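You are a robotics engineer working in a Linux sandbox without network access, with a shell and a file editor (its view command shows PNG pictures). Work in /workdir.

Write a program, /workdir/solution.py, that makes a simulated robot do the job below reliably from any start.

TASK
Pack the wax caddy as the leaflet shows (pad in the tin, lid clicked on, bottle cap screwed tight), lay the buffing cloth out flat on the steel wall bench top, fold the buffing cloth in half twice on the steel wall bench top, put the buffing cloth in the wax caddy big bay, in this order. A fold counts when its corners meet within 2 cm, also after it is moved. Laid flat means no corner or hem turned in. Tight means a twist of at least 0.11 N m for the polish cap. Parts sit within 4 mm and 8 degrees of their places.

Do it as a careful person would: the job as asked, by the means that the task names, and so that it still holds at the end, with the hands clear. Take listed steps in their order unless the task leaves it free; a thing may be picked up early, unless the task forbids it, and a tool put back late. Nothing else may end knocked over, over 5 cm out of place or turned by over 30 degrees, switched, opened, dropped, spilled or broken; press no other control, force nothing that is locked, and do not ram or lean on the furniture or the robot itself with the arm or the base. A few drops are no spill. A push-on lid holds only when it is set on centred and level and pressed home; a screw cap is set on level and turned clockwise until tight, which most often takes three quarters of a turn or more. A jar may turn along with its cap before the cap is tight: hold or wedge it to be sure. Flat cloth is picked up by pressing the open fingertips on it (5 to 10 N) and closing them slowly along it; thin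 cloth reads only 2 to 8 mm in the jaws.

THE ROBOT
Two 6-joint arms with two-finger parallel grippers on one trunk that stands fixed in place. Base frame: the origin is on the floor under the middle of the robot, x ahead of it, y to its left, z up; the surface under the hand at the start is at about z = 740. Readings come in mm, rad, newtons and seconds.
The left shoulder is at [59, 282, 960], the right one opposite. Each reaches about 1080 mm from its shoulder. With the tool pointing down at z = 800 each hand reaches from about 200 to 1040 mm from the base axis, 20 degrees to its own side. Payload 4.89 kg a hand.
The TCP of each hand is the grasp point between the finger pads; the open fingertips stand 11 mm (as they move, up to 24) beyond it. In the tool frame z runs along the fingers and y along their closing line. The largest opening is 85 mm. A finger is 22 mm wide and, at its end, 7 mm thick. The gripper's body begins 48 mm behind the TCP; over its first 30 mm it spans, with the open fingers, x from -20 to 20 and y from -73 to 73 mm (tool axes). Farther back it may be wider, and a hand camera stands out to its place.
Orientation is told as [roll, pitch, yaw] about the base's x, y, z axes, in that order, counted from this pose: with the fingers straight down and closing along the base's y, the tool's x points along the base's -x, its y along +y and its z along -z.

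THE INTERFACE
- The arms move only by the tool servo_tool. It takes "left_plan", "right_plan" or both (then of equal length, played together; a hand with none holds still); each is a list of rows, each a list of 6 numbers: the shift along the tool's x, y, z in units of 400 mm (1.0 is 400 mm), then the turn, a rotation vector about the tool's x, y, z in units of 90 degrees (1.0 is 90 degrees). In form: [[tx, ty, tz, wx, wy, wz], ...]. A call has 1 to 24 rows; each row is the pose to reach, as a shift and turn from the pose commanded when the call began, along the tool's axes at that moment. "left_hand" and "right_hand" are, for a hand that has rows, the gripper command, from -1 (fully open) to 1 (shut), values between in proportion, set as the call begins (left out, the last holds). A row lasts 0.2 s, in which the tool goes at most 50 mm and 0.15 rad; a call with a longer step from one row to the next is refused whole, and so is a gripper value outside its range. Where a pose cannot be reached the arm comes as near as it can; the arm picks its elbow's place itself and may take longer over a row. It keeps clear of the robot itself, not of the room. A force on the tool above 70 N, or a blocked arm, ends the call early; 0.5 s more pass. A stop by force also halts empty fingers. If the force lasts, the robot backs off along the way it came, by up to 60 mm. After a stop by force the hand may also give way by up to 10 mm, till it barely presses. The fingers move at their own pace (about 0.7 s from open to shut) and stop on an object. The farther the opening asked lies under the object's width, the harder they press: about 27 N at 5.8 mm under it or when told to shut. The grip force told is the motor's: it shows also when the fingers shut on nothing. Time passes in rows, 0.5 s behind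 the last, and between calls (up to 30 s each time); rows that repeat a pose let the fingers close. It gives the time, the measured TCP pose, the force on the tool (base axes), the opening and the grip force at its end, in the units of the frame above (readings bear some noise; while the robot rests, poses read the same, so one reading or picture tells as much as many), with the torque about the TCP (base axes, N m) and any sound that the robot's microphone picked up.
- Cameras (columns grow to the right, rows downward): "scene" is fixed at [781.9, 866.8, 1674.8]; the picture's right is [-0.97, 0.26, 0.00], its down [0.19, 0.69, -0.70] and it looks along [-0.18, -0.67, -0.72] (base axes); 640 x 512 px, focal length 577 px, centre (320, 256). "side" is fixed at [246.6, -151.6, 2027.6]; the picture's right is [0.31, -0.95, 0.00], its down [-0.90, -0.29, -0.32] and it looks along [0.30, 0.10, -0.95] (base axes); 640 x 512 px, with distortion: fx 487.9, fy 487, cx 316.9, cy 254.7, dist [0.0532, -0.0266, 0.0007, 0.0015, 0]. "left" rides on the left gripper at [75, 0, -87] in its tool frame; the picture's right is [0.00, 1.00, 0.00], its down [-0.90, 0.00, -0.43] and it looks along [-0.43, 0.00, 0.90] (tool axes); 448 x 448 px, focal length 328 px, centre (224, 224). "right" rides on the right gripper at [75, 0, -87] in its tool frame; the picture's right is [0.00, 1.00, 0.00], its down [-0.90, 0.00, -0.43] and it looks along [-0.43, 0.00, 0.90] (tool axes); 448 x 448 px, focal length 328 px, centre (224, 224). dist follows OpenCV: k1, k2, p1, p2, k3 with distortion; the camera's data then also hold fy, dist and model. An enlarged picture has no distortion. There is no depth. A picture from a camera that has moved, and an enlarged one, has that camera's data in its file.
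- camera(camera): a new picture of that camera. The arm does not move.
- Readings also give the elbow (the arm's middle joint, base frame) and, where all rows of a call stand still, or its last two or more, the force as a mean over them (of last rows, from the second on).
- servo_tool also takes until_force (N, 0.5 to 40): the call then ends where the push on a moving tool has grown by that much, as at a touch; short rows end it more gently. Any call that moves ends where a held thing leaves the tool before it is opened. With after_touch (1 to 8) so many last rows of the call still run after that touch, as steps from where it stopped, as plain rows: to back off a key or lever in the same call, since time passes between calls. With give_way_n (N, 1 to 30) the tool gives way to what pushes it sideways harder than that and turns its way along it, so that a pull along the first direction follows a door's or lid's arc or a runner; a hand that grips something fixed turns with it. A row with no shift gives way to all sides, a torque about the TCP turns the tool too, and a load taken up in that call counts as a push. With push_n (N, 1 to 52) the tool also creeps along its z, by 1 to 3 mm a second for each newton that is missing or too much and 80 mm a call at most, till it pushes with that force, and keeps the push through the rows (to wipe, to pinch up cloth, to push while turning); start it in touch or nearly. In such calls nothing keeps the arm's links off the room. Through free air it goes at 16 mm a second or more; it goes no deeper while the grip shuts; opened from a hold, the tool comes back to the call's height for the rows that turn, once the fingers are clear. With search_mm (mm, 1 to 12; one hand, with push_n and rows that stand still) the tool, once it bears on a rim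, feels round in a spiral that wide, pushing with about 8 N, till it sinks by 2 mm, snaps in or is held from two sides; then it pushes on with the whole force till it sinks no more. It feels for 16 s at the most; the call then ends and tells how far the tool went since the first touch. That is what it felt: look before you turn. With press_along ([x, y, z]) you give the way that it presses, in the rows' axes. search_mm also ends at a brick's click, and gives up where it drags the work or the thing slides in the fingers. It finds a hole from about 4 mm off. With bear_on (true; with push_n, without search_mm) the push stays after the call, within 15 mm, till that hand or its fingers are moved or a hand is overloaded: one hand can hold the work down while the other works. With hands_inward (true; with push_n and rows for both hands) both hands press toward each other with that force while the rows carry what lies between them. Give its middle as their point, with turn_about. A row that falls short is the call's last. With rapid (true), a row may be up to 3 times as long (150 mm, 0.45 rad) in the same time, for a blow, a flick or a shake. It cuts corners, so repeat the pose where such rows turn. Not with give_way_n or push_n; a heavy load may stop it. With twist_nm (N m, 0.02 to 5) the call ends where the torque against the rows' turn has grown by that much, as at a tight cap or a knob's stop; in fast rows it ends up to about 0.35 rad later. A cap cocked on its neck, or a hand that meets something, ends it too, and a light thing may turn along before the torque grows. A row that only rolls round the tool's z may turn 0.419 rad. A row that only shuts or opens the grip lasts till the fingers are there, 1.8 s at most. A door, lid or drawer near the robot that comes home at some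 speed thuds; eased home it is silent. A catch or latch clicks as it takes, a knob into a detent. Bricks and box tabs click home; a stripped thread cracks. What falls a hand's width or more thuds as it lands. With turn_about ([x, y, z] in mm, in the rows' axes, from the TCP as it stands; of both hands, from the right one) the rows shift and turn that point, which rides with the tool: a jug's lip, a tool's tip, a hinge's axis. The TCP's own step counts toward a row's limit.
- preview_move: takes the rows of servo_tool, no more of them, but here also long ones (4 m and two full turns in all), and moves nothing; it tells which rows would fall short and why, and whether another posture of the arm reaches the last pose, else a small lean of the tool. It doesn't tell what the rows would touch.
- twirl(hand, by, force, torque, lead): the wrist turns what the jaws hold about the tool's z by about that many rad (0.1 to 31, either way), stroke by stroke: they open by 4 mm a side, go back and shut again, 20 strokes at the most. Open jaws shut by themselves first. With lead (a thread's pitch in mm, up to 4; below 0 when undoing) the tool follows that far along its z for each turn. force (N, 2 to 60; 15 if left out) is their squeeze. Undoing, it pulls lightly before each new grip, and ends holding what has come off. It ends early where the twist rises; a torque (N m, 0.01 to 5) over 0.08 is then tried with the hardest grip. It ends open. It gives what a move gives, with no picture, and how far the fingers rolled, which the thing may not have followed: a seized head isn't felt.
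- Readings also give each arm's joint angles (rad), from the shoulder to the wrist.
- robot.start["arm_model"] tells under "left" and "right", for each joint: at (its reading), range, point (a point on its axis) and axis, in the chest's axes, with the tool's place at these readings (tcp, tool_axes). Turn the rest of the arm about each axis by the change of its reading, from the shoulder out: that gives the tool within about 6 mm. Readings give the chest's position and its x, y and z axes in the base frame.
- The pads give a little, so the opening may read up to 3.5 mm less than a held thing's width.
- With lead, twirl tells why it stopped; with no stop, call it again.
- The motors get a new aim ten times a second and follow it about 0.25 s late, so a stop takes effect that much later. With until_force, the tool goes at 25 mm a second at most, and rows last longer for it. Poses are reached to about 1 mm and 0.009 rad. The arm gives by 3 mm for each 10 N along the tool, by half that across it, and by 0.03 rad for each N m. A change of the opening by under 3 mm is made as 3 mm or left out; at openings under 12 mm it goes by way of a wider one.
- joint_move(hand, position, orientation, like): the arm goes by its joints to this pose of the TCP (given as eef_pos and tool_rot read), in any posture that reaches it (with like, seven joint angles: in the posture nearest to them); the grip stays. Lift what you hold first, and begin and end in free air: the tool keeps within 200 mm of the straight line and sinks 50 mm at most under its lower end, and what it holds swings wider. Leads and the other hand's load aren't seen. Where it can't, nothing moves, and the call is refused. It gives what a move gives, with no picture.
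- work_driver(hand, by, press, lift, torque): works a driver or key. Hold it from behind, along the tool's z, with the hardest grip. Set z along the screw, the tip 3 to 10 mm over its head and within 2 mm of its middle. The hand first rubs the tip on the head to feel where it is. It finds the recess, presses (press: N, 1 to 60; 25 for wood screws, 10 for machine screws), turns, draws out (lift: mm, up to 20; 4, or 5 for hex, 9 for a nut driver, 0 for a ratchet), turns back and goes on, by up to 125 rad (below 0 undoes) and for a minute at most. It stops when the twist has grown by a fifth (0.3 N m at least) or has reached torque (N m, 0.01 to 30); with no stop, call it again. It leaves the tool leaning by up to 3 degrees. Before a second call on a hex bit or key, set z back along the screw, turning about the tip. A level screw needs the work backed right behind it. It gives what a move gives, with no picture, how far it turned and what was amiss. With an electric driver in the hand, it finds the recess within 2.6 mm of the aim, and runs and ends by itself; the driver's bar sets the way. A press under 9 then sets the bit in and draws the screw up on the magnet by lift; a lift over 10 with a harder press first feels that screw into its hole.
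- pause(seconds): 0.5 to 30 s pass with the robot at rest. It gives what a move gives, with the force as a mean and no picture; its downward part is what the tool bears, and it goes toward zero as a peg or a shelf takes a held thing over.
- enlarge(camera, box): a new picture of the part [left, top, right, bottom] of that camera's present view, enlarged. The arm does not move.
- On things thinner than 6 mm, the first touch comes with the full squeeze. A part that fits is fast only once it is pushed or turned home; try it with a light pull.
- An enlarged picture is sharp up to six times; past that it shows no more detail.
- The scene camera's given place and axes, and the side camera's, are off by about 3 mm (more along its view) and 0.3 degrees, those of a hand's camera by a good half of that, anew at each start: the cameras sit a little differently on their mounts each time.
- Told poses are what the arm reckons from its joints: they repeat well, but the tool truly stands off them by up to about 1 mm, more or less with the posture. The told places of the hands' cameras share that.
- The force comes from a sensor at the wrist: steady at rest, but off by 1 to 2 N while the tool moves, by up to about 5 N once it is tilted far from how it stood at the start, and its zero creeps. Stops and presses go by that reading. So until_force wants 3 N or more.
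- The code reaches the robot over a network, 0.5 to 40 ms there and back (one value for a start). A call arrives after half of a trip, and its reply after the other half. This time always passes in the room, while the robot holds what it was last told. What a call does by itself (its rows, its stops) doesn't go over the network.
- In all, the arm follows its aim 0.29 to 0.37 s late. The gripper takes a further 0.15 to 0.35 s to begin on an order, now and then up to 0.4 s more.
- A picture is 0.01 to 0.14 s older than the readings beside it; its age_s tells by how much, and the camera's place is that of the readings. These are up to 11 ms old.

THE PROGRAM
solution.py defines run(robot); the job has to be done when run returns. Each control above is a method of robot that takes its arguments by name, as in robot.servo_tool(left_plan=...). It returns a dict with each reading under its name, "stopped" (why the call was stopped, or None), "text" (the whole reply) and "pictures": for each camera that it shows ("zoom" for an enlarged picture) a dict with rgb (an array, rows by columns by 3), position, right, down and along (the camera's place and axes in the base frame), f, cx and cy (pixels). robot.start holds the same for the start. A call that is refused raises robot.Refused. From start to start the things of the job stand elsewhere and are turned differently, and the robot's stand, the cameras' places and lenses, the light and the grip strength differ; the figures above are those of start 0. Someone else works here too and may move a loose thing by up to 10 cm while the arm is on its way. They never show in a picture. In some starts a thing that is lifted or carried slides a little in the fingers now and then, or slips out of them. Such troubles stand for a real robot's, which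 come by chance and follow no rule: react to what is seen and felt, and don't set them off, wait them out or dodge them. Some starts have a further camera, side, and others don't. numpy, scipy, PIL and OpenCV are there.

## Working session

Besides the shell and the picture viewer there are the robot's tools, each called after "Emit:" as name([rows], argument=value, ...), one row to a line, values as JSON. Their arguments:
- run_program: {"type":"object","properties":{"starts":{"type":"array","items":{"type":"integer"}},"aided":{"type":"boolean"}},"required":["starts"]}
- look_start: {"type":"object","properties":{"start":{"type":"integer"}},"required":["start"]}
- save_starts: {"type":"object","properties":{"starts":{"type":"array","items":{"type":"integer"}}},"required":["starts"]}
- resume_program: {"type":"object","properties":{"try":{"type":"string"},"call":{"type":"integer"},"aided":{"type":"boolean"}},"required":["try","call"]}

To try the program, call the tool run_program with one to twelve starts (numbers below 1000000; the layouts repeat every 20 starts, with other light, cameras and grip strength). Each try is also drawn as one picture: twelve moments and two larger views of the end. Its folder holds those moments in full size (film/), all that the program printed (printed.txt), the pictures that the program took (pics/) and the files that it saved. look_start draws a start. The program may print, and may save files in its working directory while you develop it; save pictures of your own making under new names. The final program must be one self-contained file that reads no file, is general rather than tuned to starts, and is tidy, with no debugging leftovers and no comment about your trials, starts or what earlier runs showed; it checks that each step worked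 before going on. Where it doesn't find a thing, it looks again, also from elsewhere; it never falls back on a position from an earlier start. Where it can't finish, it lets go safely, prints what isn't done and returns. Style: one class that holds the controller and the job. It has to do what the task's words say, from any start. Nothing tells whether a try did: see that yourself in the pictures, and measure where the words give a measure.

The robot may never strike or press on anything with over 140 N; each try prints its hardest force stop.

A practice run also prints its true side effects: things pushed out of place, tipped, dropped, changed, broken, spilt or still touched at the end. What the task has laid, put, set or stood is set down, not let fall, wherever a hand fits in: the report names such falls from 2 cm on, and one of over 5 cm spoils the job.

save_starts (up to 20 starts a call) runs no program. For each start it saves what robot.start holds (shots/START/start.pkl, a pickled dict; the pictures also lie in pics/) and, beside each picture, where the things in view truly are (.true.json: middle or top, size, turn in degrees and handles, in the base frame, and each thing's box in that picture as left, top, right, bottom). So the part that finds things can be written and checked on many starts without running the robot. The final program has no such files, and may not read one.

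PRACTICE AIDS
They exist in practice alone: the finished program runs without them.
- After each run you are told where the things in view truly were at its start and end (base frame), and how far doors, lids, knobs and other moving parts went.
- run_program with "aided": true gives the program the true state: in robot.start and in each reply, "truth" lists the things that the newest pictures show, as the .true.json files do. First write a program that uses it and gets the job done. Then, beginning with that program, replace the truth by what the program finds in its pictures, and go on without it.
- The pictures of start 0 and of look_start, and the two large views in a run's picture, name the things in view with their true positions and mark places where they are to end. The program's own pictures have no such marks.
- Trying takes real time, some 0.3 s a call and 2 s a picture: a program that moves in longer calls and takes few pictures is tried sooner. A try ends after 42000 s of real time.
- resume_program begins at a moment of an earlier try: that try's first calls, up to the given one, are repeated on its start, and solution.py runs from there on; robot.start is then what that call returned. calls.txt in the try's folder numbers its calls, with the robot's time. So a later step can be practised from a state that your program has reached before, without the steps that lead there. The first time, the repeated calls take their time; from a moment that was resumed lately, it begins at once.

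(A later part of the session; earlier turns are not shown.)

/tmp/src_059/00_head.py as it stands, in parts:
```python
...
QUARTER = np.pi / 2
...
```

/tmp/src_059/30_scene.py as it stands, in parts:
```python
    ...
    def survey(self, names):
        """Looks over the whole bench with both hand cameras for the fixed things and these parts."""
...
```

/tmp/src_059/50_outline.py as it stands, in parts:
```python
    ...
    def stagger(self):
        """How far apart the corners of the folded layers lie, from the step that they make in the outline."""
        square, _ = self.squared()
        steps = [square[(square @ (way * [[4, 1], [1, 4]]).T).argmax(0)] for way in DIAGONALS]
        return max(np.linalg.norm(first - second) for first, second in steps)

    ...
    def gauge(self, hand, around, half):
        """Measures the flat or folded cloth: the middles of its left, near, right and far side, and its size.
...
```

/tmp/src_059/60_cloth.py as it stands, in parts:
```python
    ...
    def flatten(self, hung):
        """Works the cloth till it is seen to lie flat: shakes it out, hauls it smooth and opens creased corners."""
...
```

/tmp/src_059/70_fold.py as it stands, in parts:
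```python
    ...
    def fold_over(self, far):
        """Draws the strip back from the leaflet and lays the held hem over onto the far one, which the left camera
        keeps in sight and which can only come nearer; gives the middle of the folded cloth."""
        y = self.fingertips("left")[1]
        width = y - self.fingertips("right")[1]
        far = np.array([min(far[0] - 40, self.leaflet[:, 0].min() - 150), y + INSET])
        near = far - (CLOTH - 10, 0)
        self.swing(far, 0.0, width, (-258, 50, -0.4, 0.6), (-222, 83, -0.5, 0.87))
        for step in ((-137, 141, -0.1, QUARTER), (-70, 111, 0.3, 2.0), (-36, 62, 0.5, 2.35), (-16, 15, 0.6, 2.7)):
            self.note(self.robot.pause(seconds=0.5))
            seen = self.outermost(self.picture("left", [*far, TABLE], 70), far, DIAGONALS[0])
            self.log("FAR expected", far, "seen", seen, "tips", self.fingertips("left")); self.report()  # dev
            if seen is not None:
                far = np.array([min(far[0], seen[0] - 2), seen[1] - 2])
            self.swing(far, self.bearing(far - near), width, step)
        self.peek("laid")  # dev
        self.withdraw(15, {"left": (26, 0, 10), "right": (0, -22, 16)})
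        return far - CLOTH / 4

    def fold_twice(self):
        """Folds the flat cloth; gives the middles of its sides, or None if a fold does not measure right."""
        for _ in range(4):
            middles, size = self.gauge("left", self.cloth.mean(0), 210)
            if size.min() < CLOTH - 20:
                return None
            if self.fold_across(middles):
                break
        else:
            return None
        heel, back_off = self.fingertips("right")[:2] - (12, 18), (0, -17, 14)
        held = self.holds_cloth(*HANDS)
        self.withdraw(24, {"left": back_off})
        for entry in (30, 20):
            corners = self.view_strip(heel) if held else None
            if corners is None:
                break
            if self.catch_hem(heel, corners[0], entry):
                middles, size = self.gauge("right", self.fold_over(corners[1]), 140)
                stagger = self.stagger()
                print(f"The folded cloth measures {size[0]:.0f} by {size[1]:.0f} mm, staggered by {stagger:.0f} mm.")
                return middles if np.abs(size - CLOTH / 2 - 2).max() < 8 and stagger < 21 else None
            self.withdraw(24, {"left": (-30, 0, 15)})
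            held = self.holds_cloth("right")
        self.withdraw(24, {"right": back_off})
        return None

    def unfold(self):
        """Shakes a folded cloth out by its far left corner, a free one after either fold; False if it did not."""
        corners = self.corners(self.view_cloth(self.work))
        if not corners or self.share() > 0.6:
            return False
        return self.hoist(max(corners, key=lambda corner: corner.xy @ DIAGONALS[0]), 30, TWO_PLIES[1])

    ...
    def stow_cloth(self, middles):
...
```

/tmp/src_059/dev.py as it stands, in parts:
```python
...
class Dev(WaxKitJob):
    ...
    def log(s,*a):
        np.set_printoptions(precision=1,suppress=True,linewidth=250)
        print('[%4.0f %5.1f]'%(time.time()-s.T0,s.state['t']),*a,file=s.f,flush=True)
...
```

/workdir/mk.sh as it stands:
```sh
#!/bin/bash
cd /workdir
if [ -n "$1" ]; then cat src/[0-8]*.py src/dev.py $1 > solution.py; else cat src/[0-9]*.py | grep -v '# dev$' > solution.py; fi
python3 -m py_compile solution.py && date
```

```bash
cd /workdir && cat exps/f1.py | head -40; echo ----; cat exps/spoil.py; echo ----; cat src/00_head.py; sed -n 1,200p src/30_scene.py
```

```text
def variant():
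    L=open('/workdir/variants.txt').read().strip().split('\n'); open('/workdir/variants.txt','w').write('\n'.join(L[1:])+'\n'); return eval('dict(%s)'%L[0]),L[0]
def run(robot):
    import traceback,os,re
    k=int(re.findall(r'start(\d+)',os.getcwd())[-1]); s=Dev(robot); V,txt=variant(); s.log('VAR',txt); s.__dict__.update(V)
    L=open(V['src']+'/log.txt').read(); v=[float(a) for a in re.findall(r'-?\d+\.?\d*',L.split('survey')[1].split('{')[0])]
    s.caddy={'bay':np.array(v[:2])}; s.leaflet=np.array(v[2:6]).reshape(2,2); s.scene(); O=s.own()[:,:2]; s.cloth=np.vstack([np.linspace(O[i],O[(i+1)%4],150) for i in range(4)])
    s.work=np.array([min(760, s.leaflet[:, 0].min() - 45) - 195, max(s.caddy["bay"][1] + 380, 10)])
    try:
        if V.get('R'): s.rounds=ROUNDS-V['R']; s.flatten()
        m=s.fold_twice(); s.log('folded',m)
        if V.get('STOW') and m is not None: s.stow_cloth(m); s.log('DONE')
    except Exception as e: s.log('FAILED',repr(e),traceback.format_exc()[-600:])
----
def spoil(s,k):
    h=np.zeros(len(s.cloth)); cost,spots,side=s.best_hem(s.corners(h),h,30,[]); w=s.take_hem(spots,20)
    if w is None: return
    low=HANDS[k%2]; s.log('SPOIL',side,low,'knot' if k%3==0 else '')
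    def go(steps,**o): s.follow({hd:[s.leaning(s.work+(side*x,SIDE[hd]*(w/2-3*(t>0))),TABLE+z+(t if hd!=low else 0),0) for x,z,t in steps] for hd in HANDS},**o)
    go([(70,315,45)],step=30,hold=2); go([(95,262,45),(120,222,45),(40,195,45),(-80,110,30),(-162,70,0),(-200,26,0)],step=25)
    s.abreast([(s.work+(side*-192,0),TABLE+1,0,(0,0))],w-16,step=10); s.stand(dict.fromkeys(HANDS,40),rows=3,push_n=5)
    s.follow({hd:[s.pose(hd)+[0,SIDE[hd]*28,0,0,0,0]] for hd in HANDS},step=6,push_n=5); s.lift_off(HANDS)
    s.spot_cloth('left',s.work,310)
    if k%3==0:
        way=np.array([side,SIDE[low]]); xy=s.cloth[(s.cloth@way).argmax()]-way*(13,30); s.park(OTHER[low])
        if s.pinch({low:(xy,0.0)},[15]): s.move(low,s.pose(low)-[0,0,12,0,0,0]); s.unpinch([low])
    s.haul(side)
def run(robot):
    import traceback,os,re
    k=int((re.findall(r'start(\d+)',os.getcwd()) or [0])[-1]); s=Dev(robot); s.SWING=k not in(106,108,113,114); s.PEEK=True; s.LIMIT=4100; s.log('VAR',s.SWING)
    try:
        s.sweep(); s.work=np.array([min(760, s.leaflet[:, 0].min() - 45) - 195, max(s.caddy["bay"][1] + 380, 10)])
        s.flatten(); s.log('FLAT 1')
        if time.time()-s.T0<3000:
            spoil(s,k); s.lays=0; s.SWING=True; s.cloth=s.cloth+0; s.flatten(); s.log('FLAT 2')
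        s.log('DONE')
    except Exception as e: s.log('FAILED',repr(e),traceback.format_exc()[-600:])
----
from collections import namedtuple

import cv2
import numpy as np
from scipy import ndimage
from scipy.optimize import least_squares
from scipy.spatial.transform import Rotation

HANDS = ("left", "right")
OTHER = {"left": "right", "right": "left"}
SIDE = {"left": 1, "right": -1}
ARM_BASE = {"left": np.array([60.0, 420.0]), "right": np.array([60.0, -420.0])}
PARKED = {"left": (400.0, 540.0), "right": (400.0, -390.0)}
SHOULDER = 960.0
REACH = 800.0
DOWN = np.diag([-1.0, 1.0, -1.0])
LENS = np.array([75.0, 0.0, -87.0])
TABLE = 740.0
QUARTER = np.pi / 2

# bite: how high over its foot the fingertips take a part. well, mouth, seat: where it goes,
# the height at which its foot enters and the height at which it rests. yaw: of the hand there.
Part = namedtuple("Part", "width height bite well mouth seat yaw")
PARTS = {
    "tin": Part(56, 38, 21, "big well", 760, 744, 0.8),
    "pad": Part(44, 16, 6.5, "big well", 782, 778, 0.8),
    "lid": Part(58, 24, 8, "big well", 782, 775.5, 0.8),
    "bottle": Part(38, 89, 40, "middle well", 760, 744, -QUARTER),
    "cap": Part(25, 17, 4, "middle well", 833, 827, 2.55),
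    "brush": Part(27, 76, 32, "small well", 760, 744, -QUARTER),
}
# What a thing shows from above: a circle's radius, the colour in it, and its depth under the top.
CIRCLES = {
    "tin": (26, "yellow", 0), "pad": (21.7, "orange", 0), "filled tin": (26, "orange", 0), "lid": (28.5, "dark", 0),
    "bottle": (18.6, "white", 19), "cap": (12.3, "green", 0), "brush": (12.7, "dark", 6),
    "big well": (29, "bluish", 0), "middle well": (20.2, "bluish", 0), "small well": (14.2, "bluish", 0),
}
# Places in the caddy, from its middle, along its long side and to the left of that.
CADDY = {"big well": (110, 67), "middle well": (110, -10.5), "small well": (110, -75), "bay": (-39, 0)}

EDGE = 401.0  # from the middle of the bay to the near edge of the bench

CLOTH = 297.0
DIAGONALS = np.array([[1, 1], [-1, 1], [-1, -1], [1, -1]]) / np.sqrt(2)
PINCH = 36.0
# The jaws read less than the first with one ply of cloth in them, and more than the second with four.
TWO_PLIES = (2.15, 3.35)
# How far a hand leans when it lays a hem down, and when it runs a finger under one.
STEEP, SLANT = 0.87, 0.8
INSET = 19.0  # from the open corner to the left fingertips that lay the hem down in the second fold
ROUNDS = 40  # how often the cloth is looked at and worked before it is given up
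# A point of the cloth's outline. legs: the ways along the outline from it, anticlockwise and clockwise.
Corner = namedtuple("Corner", "xy legs inward index doubt")
# One of the four tips of the nearly flat cloth. xy: where it belongs. flaw: how far it falls short or stands up.
Tip = namedtuple("Tip", "xy blunt flaw")
# Where a hand can pinch the outline. onward: the way along it toward the other hand.
Hold = namedtuple("Hold", "xy onward doubt at_corner")


class Unfinished(Exception):
    """A step could not be done."""


    # ------------------------------------------------- finding the parts and the caddy

    @staticmethod
    def roundness(colours, radius):
        """For each point of a plan, how much of the circle round it (radius in cells) is an edge."""
        shade = cv2.GaussianBlur(np.log(colours + 25), (0, 0), 0.8)
        along_x, along_y = np.gradient(shade, axis=(0, 1))
        strength = (along_x ** 2 + along_y ** 2).sum(-1) + 0.004
        fields = [(along_x ** 2 - along_y ** 2).sum(-1) / strength, 2 * (along_x * along_y).sum(-1) / strength]
        x, y = np.mgrid[-int(radius + 4):int(radius + 4) + 1, -int(radius + 4):int(radius + 4) + 1]
        ring = np.exp(-(np.hypot(x, y) - radius) ** 2 / 2)
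        kernels = [ring * wave(2 * np.arctan2(y, x)) / ring.sum() for wave in (np.cos, np.sin)]
        return sum(cv2.filter2D(np.nan_to_num(field), -1, kernel) for field, kernel in zip(fields, kernels))

    def likeness(self, pic, name, points, z, pitch):
        """For each point, how well the circle of this thing, seen at height z, fits there."""
        radius, colour = CIRCLES[name][:2]
        colours = self.sample(pic, points, z)
        size = 2 * int(0.55 * radius / pitch) + 1
        inside = cv2.blur(np.nan_to_num(self.tint(colours, colour)), (size, size))
        hidden = cv2.blur(np.isnan(colours[..., 0]).astype(np.float32), (2 * size, 2 * size)) > 0.12
        return np.where(hidden, np.nan, self.roundness(colours, radius / pitch) * inside)

    def find_part(self, views, name, low, high):
        """Where several views agree that the part stands, or None."""
        points = self.grid(low, high, 1.8)
        z = TABLE + PARTS[name].height - CIRCLES[name][2]
        score = self.mean_seen([self.likeness(pic, name, points, z, 1.8) for pic in views], 2)
        for other, xy in self.loose.items():
            if other != name:
                score[np.linalg.norm(points - xy, axis=-1) < PARTS[other].width / 2 + 12] = 0
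        back = self.turned(self.unit(self.leaflet[1] - self.leaflet[0]), -QUARTER)
        score[((points - self.leaflet[0]) @ back > 0) & (points[..., 1] < self.leaflet[1, 1] + 20)] = 0
        self.last = score, points  # dev
        return points.reshape(-1, 2)[score.argmax()] if score.max() > (0.28 if name == "bottle" else 0.4) else None

    def find_caddy(self, views):
        points = self.grid((300, -750), (1050, 50), 2.0)
        blue = self.mean_seen([self.tint(self.sample(pic, points, 770), "blue") for pic in views])
        border = points[tuple(self.outline(cv2.blur(blue, (3, 3)) > 0.6).T)]
        if len(border) < 300:
            return False
        middle, sides, angle = cv2.minAreaRect(border.astype(np.float32))
        self.last = sides  # dev
        angle = self.wrap(np.radians(angle) + QUARTER * (sides[0] < sides[1]), np.pi)
        if np.abs(np.sort(sides) - (222, 300)).max() > 14:
            return False
        self.caddy = {name: middle + self.turned(place, angle) for name, place in CADDY.items()}
        return True

    def find_leaflet(self, views):
        """The lower edge of the leaflet: a line 420 mm long on the bench, brighter behind than before."""
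        best = 0.3
        for angle in np.radians(np.arange(-16, 17, 2)):
            points = self.turned(self.grid((-230, -600), (230, 600), 3.0), angle) + (800, 0)
            steps = []
            for pic in views:
                colours = self.sample(pic, points, TABLE + 1)
                behind, before = np.roll(colours, -2, 0), np.roll(colours, 2, 0)
                rise = np.log((behind[..., 0] + 25) / (before[..., 0] + 25))
                steps.append(np.tanh(8 * rise) * self.tint(behind, "white"))
            score = cv2.blur(self.mean_seen(steps, 2), (140, 2))[4:-4, 70:-70]
            if score.max() > best:
                best, middle = score.max(), points[4:-4, 70:-70].reshape(-1, 2)[score.argmax()]
                self.leaflet = middle + self.turned([[0, -210], [0, 210]], angle)
        self.last = best  # dev
        return best > 0.3

    def find_heap(self, views):
        points = self.grid((200, -600), (1050, 700), 2.0)
        purple = self.mean_seen([self.tint(self.sample(pic, points, TABLE + 10), "purple") for pic in views])
        border = points[tuple(self.outline(purple > 0.4).T)]
        if len(border) > 100:
            self.cloth = border
        return len(border) > 100

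    def fit_circle(self, pic, name, xy, z):
        """The middle and radius of the thing's circle near xy in a close picture, or None."""
        radius = CIRCLES[name][0]
        points = self.grid(xy - radius - 22, xy + radius + 22, 0.7)
        score = np.nan_to_num(self.likeness(pic, name, points, z, 0.7))
        score[np.linalg.norm(points - xy, axis=-1) > 16] = 0
        self.last = score.max()  # dev
        if score.max() < 0.15:
            return None
        circle = np.array([*points.reshape(-1, 2)[score.argmax()], radius])
        rays = np.stack([wave(np.linspace(0, 2 * np.pi, 120, endpoint=False)) for wave in (np.cos, np.sin)], -1)
        for band in (1.8, 1.0):
            radii = circle[2] + np.arange(-band - 0.6, band + 0.6, 0.1)
            shade = np.log(self.sample(pic, circle[:2] + rays[:, None] * radii[:, None], z) + 25)
            slope = np.linalg.norm(ndimage.gaussian_filter(shade, (0.7, 1.5, 0), (0, 1, 0)), axis=-1)[:, 6:-6]
            seen = np.isfinite(slope).all(1)
            edge = circle[:2] + rays[seen] * radii[6:-6][slope[seen].argmax(1), None]
            circle = least_squares(lambda c: np.linalg.norm(edge - c[:2], axis=1) - c[2], circle,
                                   loss="cauchy", f_scale=0.2).x
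        return circle

    def centre(self, hand, name, xy, top):
        """Measures where a round thing under the hand's camera is; None if it is not there."""
        self.note(self.robot.pause(seconds=0.5))
        z = top - CIRCLES[name][2]
        circle = self.fit_circle(self.picture(hand, [*xy, z], 52), name, xy, z)
        self.log("centre", name, xy, circle, round(float(self.last), 2), self.true_at(name))  # dev
        if circle is None:
            return None
        return circle[:2] - self.turned(self.lens_error[hand], self.pose(hand)[5])

    def calibrate(self):
        """Finds how the right camera sits: its error changes sign when the hand turns half round."""
        seen = []
        for yaw in (QUARTER, -QUARTER):
            self.travel("right", self.overhead(self.caddy["middle well"], 760, yaw))
            seen.append(self.centre("right", "middle well", self.caddy["middle well"], 760))
        if any(xy is None for xy in seen) or np.linalg.norm(seen[0] - seen[1]) > 12:
            return False
        self.lens_error["right"] += self.turned((seen[0] - seen[1]) / 2, -QUARTER)
        self.shift_caddy((seen[0] + seen[1]) / 2 - self.caddy["middle well"])
        return True

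    def shift_caddy(self, shift):
        self.caddy = {name: xy + shift for name, xy in self.caddy.items()}

    def survey(self, names):
        """Looks over the whole bench with both hand cameras for the fixed things and these parts."""
        for height in (520, 470, 580):
            self.fly({hand: self.detour(hand, self.at(PARKED[hand], 1100, 0.0), 900) for hand in HANDS},
                     dict.fromkeys(HANDS, 85))
            views = []
            for x, y in ((420, 480), (680, 480), (680, 320), (420, 320), (420, 140), (680, 140)):
                self.fly({"left": [self.eye((x, y), height, (-40, 0))],
                          "right": [self.eye((x, y - 530), height, (-40, 0))]})
                views += [self.picture(hand) for hand in HANDS]
            if self.find_caddy(views) and self.find_leaflet(views) and self.find_heap(views):
                break
        else:
            raise Unfinished("the caddy, the leaflet or the cloth was not found")
        for name in names:
            self.update_part(views, name, (230, -560), (920, 640))
        self.log("survey", self.caddy["bay"], self.leaflet.ravel(), self.loose)  # dev

    def update_part(self, views, name, low, high):
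        xy = self.find_part(views, name, low, high)
        self.loose.pop(name, None)
        if xy is not None:
            self.loose[name] = xy

    def look_again(self, hand, name):
        """Looks from three sides for a part that is not where it was thought to be."""
        self.say("look again " + name, [hand])  # dev
        xy = self.loose[name]
        views = []
        for offset in ((-170, 0), (-70, -110), (-70, 110)):
            self.travel(hand, self.eye(xy, 440, offset), 85)
            views.append(self.picture(hand))
        self.update_part(views, name, xy - 200, xy + 200)
        self.log("found", self.loose.get(name), self.T.get(TRUE[name]))  # dev
```

```bash
cd /workdir && cat src/50_outline.py
```

```text
    # ----------------------------------------------------------- seeing the cloth

    def trace(self, views, middle, half):
        """The cloth's outline, anticlockwise in steps of 1 mm, and its height, from the shift between views."""
        points = self.grid(middle - half, middle + half, 1.0)
        tints = np.array([self.tint(cv2.GaussianBlur(self.sample(pic, points, TABLE + 1), (0, 0), 0.8), "purple")
                          for pic in views])
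        merged = self.mean_seen(tints)
        cells = self.outline(merged > 0.5).astype(float)
        if len(cells) < 200:
            raise Unfinished("the cloth was lost from view")
        if cv2.contourArea(cells.astype(np.float32), True) < 0:
            cells = cells[::-1]
        cells = ndimage.gaussian_filter1d(cells, 1.2, axis=0, mode="wrap")
        run = np.cumsum(np.linalg.norm(cells - np.roll(cells, 1, 0), axis=1))
        cells = np.stack([np.interp(np.arange(run[-1]), run, column, period=run[-1]) for column in cells.T], -1)
        outward = self.turned(np.roll(cells, -3, 0) - np.roll(cells, 3, 0), -QUARTER)
        outward /= np.linalg.norm(outward, axis=1, keepdims=True) + 1e-6
        cells += 0.5 * outward
        shifts, slants = [], []
        for pic, tint in zip(views, tints):
            mask = np.zeros(merged.shape, np.uint8)
            cv2.fillPoly(mask, [self.outline(np.where(np.isnan(tint), merged, tint) > 0.5)[:, ::-1].copy()], 1)
            depth = cv2.distanceTransform(mask, cv2.DIST_L2, 5) - cv2.distanceTransform(1 - mask, cv2.DIST_L2, 5)
            shifts.append(ndimage.map_coordinates(cv2.GaussianBlur(depth, (0, 0), 1), cells.T, order=1))
            lens = pic["position"]
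            slants.append(((points[0, 0] + cells - lens[:2]) * outward).sum(1) / (lens[2] - TABLE))
        slants = np.array(slants) - np.mean(slants, 0)
        heights = (np.array(shifts) * slants).sum(0) / ((slants ** 2).sum(0) + 1e-6)
        return points[0, 0] + cells, heights - np.clip(np.percentile(heights, 15), -3, 2)

    def corners(self, heights):
        """The points of the outline; doubt is small where it is square, sharp and low, as a free corner is."""
        border, count = self.cloth, len(self.cloth)
        ahead, behind = np.roll(border, -14, 0) - border, border - np.roll(border, 14, 0)
        bend = self.wrap(self.bearing(ahead.T) - self.bearing(behind.T))
        found = []
        for index in np.nonzero((bend == ndimage.maximum_filter1d(bend, 41, mode="wrap")) & (bend > 0.5))[0]:
            legs = [border[(index + side * np.arange(5, 26)) % count] for side in (1, -1)]
            ways = [self.unit(leg[11:].mean(0) - leg[:10].mean(0)) for leg in legs]
            crooked = max(np.std(leg @ self.turned(way, QUARTER)) for leg, way in zip(legs, ways))
            angle = self.wrap(self.bearing(ways[1]) - self.bearing(ways[0]) - QUARTER)
            inward = self.turned(ways[0], (angle + QUARTER) / 2)
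            doubt = abs(angle) / 0.35 + crooked / 1.5 + self.bulk(heights, index)
            found.append(Corner(border[index] - 1.5 * inward, ways, inward, index, doubt))
        return found

    @staticmethod
    def bulk(heights, index):
        """A measure of how high the outline stands round one of its points."""
        near, far = (np.clip(heights.take(index + np.arange(-span, span + 1), mode="wrap"), 0, 20).mean()
                     for span in (12, 40))
        return near / 3 + far / 8

    def share(self):
        """How much of the cloth's area its outline holds."""
        return cv2.contourArea(self.cloth.astype(np.float32)) / CLOTH ** 2

    def skew(self):
        """By how much the sides of the outline are turned from the base's axes."""
        return self.wrap(np.radians(cv2.minAreaRect(self.cloth.astype(np.float32))[2]), QUARTER)

    def squared(self):
        """The outline turned square to the base, and the indices of its four outermost points."""
        square = self.turned(self.cloth, -self.skew())
        return square, (square @ DIAGONALS.T).argmax(0)

    def stagger(self):
        """How far apart the corners of the folded layers lie, from the step that they make in the outline."""
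        square, _ = self.squared()
        steps = [square[(square @ (way * [[4, 1], [1, 4]]).T).argmax(0)] for way in DIAGONALS]
        return max(np.linalg.norm(first - second) for first, second in steps)

    def tips(self, heights):
        """The outline's four tips; a corner that is turned in makes a blunt one."""
        square, _ = self.squared()
        for way in DIAGONALS:
            depth = (square @ way).max() - square @ way
            local, place = ((part * np.sign(way)).max(0) * np.sign(way) for part in (square[depth < 90], square))
            short = max(local @ way, place @ way - 8) - (square @ way).max()
            yield Tip(self.turned(place, self.skew()), np.ptp(square[depth < 10] @ self.turned(way, QUARTER)) > 34,
                      short + 1.5 * heights[depth < 5].mean())

    def lies_flat(self, tips):
        """Tells whether the outline is the whole square, with four sharp corners and no dent in a hem."""
        square, indices = self.squared()
        ends = square[indices].astype(np.float32)
        dent = max(cv2.pointPolygonTest(ends, tuple(xy), True) for xy in square[::4])
        side = np.linalg.norm(ends - np.roll(ends, 1, 0), axis=1).min()
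        if self.share() > 0.8: self.log("flat? side %.0f dent %.0f" % (side, dent), ["%.0f%s" % (t.flaw, "B" * int(t.blunt)) for t in tips])  # dev
        return not any(tip.blunt for tip in tips) and self.share() > 0.965 and side > CLOTH - 17 and dent < 9

    def look_from(self, hand, pose):
        """Clears the other hand away and takes this one, opened, to a viewing pose."""
        self.park(OTHER[hand])
        self.fly({hand: self.detour(hand, pose, 900)}, {hand: 85})

    def spot_cloth(self, hand, around, half):
        """Looks down on where the cloth should be, or searches the bench; gives the picture and its middle."""
        for _ in range(4):
            self.look_from(hand, self.vantage(hand, around, 520))
            pic = self.picture(hand, [*around, TABLE], half)
            found = self.find_heap([pic])
            if not found:
                self.survey([])
            middle = (self.cloth.min(0) + self.cloth.max(0)) / 2
            if found and np.abs(self.cloth - around).max() < half - 15:
                return pic, middle
            around, half = middle, 310
        raise Unfinished("the cloth could not be seen as a whole")

    def view_cloth(self, around):
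        """Traces the cloth from above and from four sides; gives the heights along its outline."""
        pic, middle = self.spot_cloth("left", around, 310)
        views = [pic]
        for offset in ((-190, 0), (0, -190), (190, 0), (0, 190)):
            self.fly({"left": [self.vantage("left", middle, 410, offset)]})
            views.append(self.picture("left", [*middle, TABLE], 250))
        self.cloth, heights = self.trace(views, middle, 270)
        return heights

    def gauge(self, hand, around, half):
        """Measures the flat or folded cloth: the middles of its left, near, right and far side, and its size.

        The two views are half a turn apart, so that the camera's own error cancels."""
        middles, sizes = [], []
        for yaw in (QUARTER, -QUARTER):
            self.look_from(hand, self.eye(around, 200 + 1.5 * half, yaw=yaw))
            self.note(self.robot.pause(seconds=0.5))
            pic = self.picture(hand, [*around, TABLE], half)
            if not self.find_heap([pic]):
                return None, np.zeros(2)
            self.cloth = self.trace([pic], around, half)[0]
            square, tips = self.squared()
            halves = (square[tips] + square[np.roll(tips, -1)]) / 2
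            middles.append(self.cloth[np.linalg.norm(square - halves[:, None], axis=2).argmin(1)])
            sizes.append(np.ptp(square, axis=0))
        self.gauged(middles, sizes)  # dev
        return np.mean(middles, 0), np.mean(sizes, 0)

    def outermost(self, pic, around, way):
        """The corner of the lying cloth that is near around and points this way, or None."""
        points = self.grid(around - 35, around + 35, 0.7)
        purple = cv2.blur(np.nan_to_num(self.tint(self.sample(pic, points, TABLE + 2), "purple")), (3, 3)) > 0.5
        if purple.mean() < 0.02:
            return None
        corner = points[purple][(points[purple] @ way).argmax()]
        return corner if np.abs(corner - around).max() < 32 else None
```

```bash
cd /workdir && python3 - <<'E'
p='src/70_fold.py'; s=open(p).read()
old="((-137, 141, -0.1, QUARTER), (-70, 111, 0.3, 2.0), (-36, 62, 0.5, 2.35), (-16, 15, 0.6, 2.7))"
new="((-138, 134, -0.1, QUARTER), (-75, 106, 0.3, 2.0), (-41, 59, 0.5, 2.35), (-12, 17, 0.6, 2.7))"
assert old in s; open(p,'w').write(s.replace(old,new))
E
cat > exps/redo.py <<'E'
FARX={164:606.4,165:636.5,166:618.6,167:640.3,168:564.2,169:603,170:596.8,171:624.5,172:635.4,173:640.4,174:536.9,175:641.9}
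def run(robot):
    import traceback,os,re
    k=int((re.findall(r'start(\d+)',os.getcwd()) or [0])[-1]); s=Dev(robot); s.LIMIT=2500
    try:
        s.leaflet=np.array([[2000.,-200],[2000,200]])
        mid=s.fold_over(np.array([FARX[k]+40,0.]))
        m,size=s.gauge('right',mid,140); s.log('size',size,'stagger',s.stagger())
        keep=s.cloth.copy(); s.survey([]); s.cloth=keep
        s.work = np.array([min(760, s.leaflet[:, 0].min() - 45) - 195, max(s.caddy["bay"][1] + 380, 10)])
        h=s.unfold(); s.log('UNFOLD',h); s.flatten(hung=h); s.log('FLAT',s.rounds)
        m=s.fold_twice(); s.log('folded',m)
        if m is not None: s.stow_cloth(m); s.log('DONE')
    except Exception as e: s.log('FAILED',repr(e),traceback.format_exc()[-600:])
E
./mk.sh exps/redo.py
```

```text
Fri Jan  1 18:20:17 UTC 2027
```

Emit:
resume_program(try="059_start173", call=346, aided=true)

```text
start 173: the program ran to its end; ended at 899 s after 223 calls; force stops 0; side effects: none; picture: runs/069_start173/film.png
truly, at the start (base frame, mm): paste wax tin middle [456.0, -11.0, 759.0], turned -91.0 degrees; polish bottle middle [615.0, 4.0, 784.0], turned -109.0 degrees; detail brush middle [616.0, 484.0, 778.0], turned 80.0 degrees; applicator pad middle [602.0, 265.0, 748.0], turned -20.0 degrees; wax tin lid middle [512.0, 79.0, 752.0], turned 156.0 degrees; polish cap middle [733.0, 83.0, 748.0], turned 71.0 degrees; buffing cloth middle [810.0, 313.0, 755.0], its own corners [[852.0, 398.0, 741.0], [908.0, 325.0, 759.0], [739.0, 238.0, 741.0], [780.0, 383.0, 742.0]], 30% lying open; steel wall bench top top [680.0, -45.0, 740.0], turned -90.0 degrees; wax caddy big bay top [691.0, -380.0, 744.0], turned -90.0 degrees; wax caddy middle [730.0, -380.0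, 755.0], turned -90.0 degrees
truly, at the end (base frame, mm): paste wax tin middle [841.0, -306.0, 763.0], turned 62.0 degrees; polish bottle middle [840.0, -383.0, 788.0], turned -124.0 degrees; detail brush middle [838.0, -450.0, 782.0], turned 80.0 degrees; wax tin lid middle [841.0, -306.0, 786.0], turned -68.0 degrees; polish cap middle [840.0, -383.0, 831.0], turned 111.0 degrees; buffing cloth middle [686.0, -362.0, 751.0], its own corners [[620.0, -286.0, 751.0], [618.0, -287.0, 750.0], [617.0, -289.0, 749.0], [620.0, -295.0, 752.0]], 24% lying open; steel wall bench top top [680.0, -45.0, 740.0], turned -90.0 degrees; wax caddy big bay top [691.0, -370.0, 744.0], turned -92.0 degrees; wax caddy middle [730.0, -371.0, 755.0], turned -92.0 degrees
The cloth lies 41% open.
The cloth was laid down from two holds 290 mm apart.
The cloth lies 86% open.
The cloth was laid down from two holds 204 mm apart.
The cloth lies 91% open.
The cloth lies 98% open.
The folded cloth measures 154 by 153 mm, staggered by 14 mm.
```

```bash
cd /workdir && cut -c1-260 runs/069_start173/log.txt | grep -E "GAUGE|size|UNFOLD|FLAT|VIEW|STOP|SHORT|DONE|FAILED|folded"
```

```text
[  95 618.5] GAUGE p6 size [152.  152.9] spread 10 [[648, 122, 741], [644, 127, 749], [648, 126, 745], [647, 125, 743]] mid [[572.7, 125.9], [498.2, 49.4], [575.5, -22.4], [648.1, 53.0]] diff [-3.3 -3. ]
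[  95 618.5] size [152.  152.9] stagger 8.18059659872359
[ 208 669.2] UNFOLD True
[ 216 676.7] VIEW p25 0.409 0.43 803.0 0.9T1 1.1T3 4.1 5.9 [[666, 149, 741], [744, 178, 742], [738, 104, 741], [535, -75, 742]]
[ 338 722.9] VIEW p30 0.860 0.86 767.0 0.9T0 1.0T3 2.0T1 9.4 [[526, 25, 741], [756, 201, 746], [797, -37, 741], [692, -214, 742]]
[ 429 763.3] VIEW p35 0.907 0.9 759.0 0.7T0 1.3T2 1.6T3 1.9T1 8.3 [[355, 162, 741], [619, 154, 746], [616, -137, 741], [335, -125, 742]]
[ 451 784.5] VIEW p40 0.981 1.0 749.0 0.8T2 1.1T3 1.3T0 1.9T1 [[402, 151, 742], [697, 157, 746], [695, -138, 741], [402, -134, 742]]
[ 451 784.5] FLAT 4
[ 456 791.8] GAUGE p45 size [296.9 298.5] spread 414 [[402, 151, 742], [697, 157, 746], [695, -138, 741], [402, -134, 742]] mid [[548.8, 153.2], [402.6, 8.5], [547.4, -139.8], [696.6, 9.8]] diff [1.9 1.1]
[ 683 866.4] GAUGE p56 size [154.4 153.1] spread 10 [[656, 121, 744], [648, 122, 744], [646, 119, 742], [651, 122, 749]] mid [[578.1, 124.1], [504.2, 47.0], [582.5, -25.9], [654.2, 51.5]] diff [-2.2 -2.9]
[ 683 866.4] folded [[578.1 124.1]
[ 778 899.3] GAUGE p59 size [151.5 152.9] spread 9 [[620, -286, 751], [618, -287, 750], [617, -289, 749], [620, -295, 752]] mid [[689.3, -289.0], [615.0, -359.8], [685.8, -431.3], [756.3, -368.3]] diff [-3.8 -3.5]
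[ 778 899.3] DONE
```

```bash
cd /workdir && cat /tmp/r059.py; for d in runs/059_start*; do echo -n "$d rounds $(grep -c 'lies' $d/printed.txt) "; grep measures $d/printed.txt | tr '\n' ' '; echo; done; ls runs | tail -30 | tr '\n' ' '
```

```text
import numpy as np
C={164:[[529,-244,745],[529,-257,754],[530,-243,748],[530,-244,747]],
165:[[612,-320,745],[613,-317,755],[612,-305,746],[615,-320,747]],
166:[[506,-312,747],[506,-316,745],[506,-322,750],[507,-313,748]],
167:[[674,-348,747],[680,-357,754],[684,-344,752],[675,-348,749]],
168:[[513,-210,747],[513,-209,745],[509,-223,752],[513,-208,749]],
169:[[551,-381,747],[551,-381,745],[554,-371,749],[555,-361,747]],
170:[[507,-303,745],[509,-309,753],[510,-299,749],[508,-301,747]],
171:[[586,-393,747],[586,-393,745],[585,-399,750],[589,-393,748]],
172:[[620,-360,750],[622,-357,751],[619,-367,754],[619,-356,745]],
173:[[627,-292,745],[629,-285,753],[631,-277,748],[628,-293,747]],
174:[[536,-297,747],[537,-293,745],[533,-308,749],[540,-292,749]],
175:[[616,-355,745],[624,-366,757],[623,-353,749],[619,-355,748]]}
for k,c in C.items():
    c=np.array(c,float); print(k,'3D %.1f'%np.linalg.norm(c-c[:,None],axis=2).max(),'2D %.1f'%np.linalg.norm((c-c[:,None])[...,:2],axis=2).max(),np.ptp(c,axis=0))
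runs/059_start164 rounds 7 The folded cloth measures 150 by 153 mm, staggered by 11 mm. 
runs/059_start165 rounds 9 The folded cloth measures 151 by 155 mm, staggered by 17 mm. 
runs/059_start166 rounds 7 The folded cloth measures 153 by 152 mm, staggered by 9 mm. 
runs/059_start167 rounds 6 The folded cloth measures 152 by 154 mm, staggered by 16 mm. 
runs/059_start168 rounds 7 The folded cloth measures 156 by 156 mm, staggered by 17 mm. 
runs/059_start169 rounds 9 The folded cloth measures 157 by 155 mm, staggered by 20 mm. 
runs/059_start170 rounds 5 The folded cloth measures 153 by 153 mm, staggered by 10 mm. 
runs/059_start171 rounds 7 The folded cloth measures 154 by 155 mm, staggered by 14 mm. 
runs/059_start172 rounds 7 The folded cloth measures 153 by 158 mm, staggered by 14 mm. 
runs/059_start173 rounds 5 The folded cloth measures 150 by 154 mm, staggered by 12 mm. 
runs/059_start174 rounds 6 The folded cloth measures 154 by 154 mm, staggered by 19 mm. 
runs/059_start175 rounds 5 The folded cloth measures 152 by 153 mm, staggered by 8 mm. 
058_start156 058_start157 058_start158 058_start159 058_start160 058_start161 058_start162 058_start163 059_start164 059_start165 059_start166 059_start167 059_start168 059_start169 059_start170 059_start171 059_start172 059_start173 059_start174 059_start175 060_start173 061_start173 062_start174 063_start173 064_start174 065_start173 066_start174 067_start173 068_start174 069_start173 
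```

```bash
cd /workdir && sed -i 's/and stagger < 21 else None/and stagger < 18 else None/' src/70_fold.py && ./mk.sh && python3 mock2.py | grep -v joint7 | tail -5; awk 'length>120' solution.py | wc -l; diff solution.py /tmp/solution_059.py; cp solution.py /tmp/solution_070.py; rm -rf /tmp/src_070; cp -r src /tmp/src_070
```

```text
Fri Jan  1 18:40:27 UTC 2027
The cloth lies 92% open.
The cloth lies 98% open.
The folded cloth measures 152 by 152 mm, staggered by 0 mm.
The job is done.
mock ok 302 calls 498 s
0
1328c1328
<         for step in ((-138, 134, -0.1, QUARTER), (-75, 106, 0.3, 2.0), (-41, 59, 0.5, 2.35), (-12, 17, 0.6, 2.7)):
---
>         for step in ((-137, 141, -0.1, QUARTER), (-70, 111, 0.3, 2.0), (-36, 62, 0.5, 2.35), (-16, 15, 0.6, 2.7)):
1358c1358
<                 return middles if np.abs(size - CLOTH / 2 - 2).max() < 8 and stagger < 18 else None
---
>                 return middles if np.abs(size - CLOTH / 2 - 2).max() < 8 and stagger < 21 else None
```

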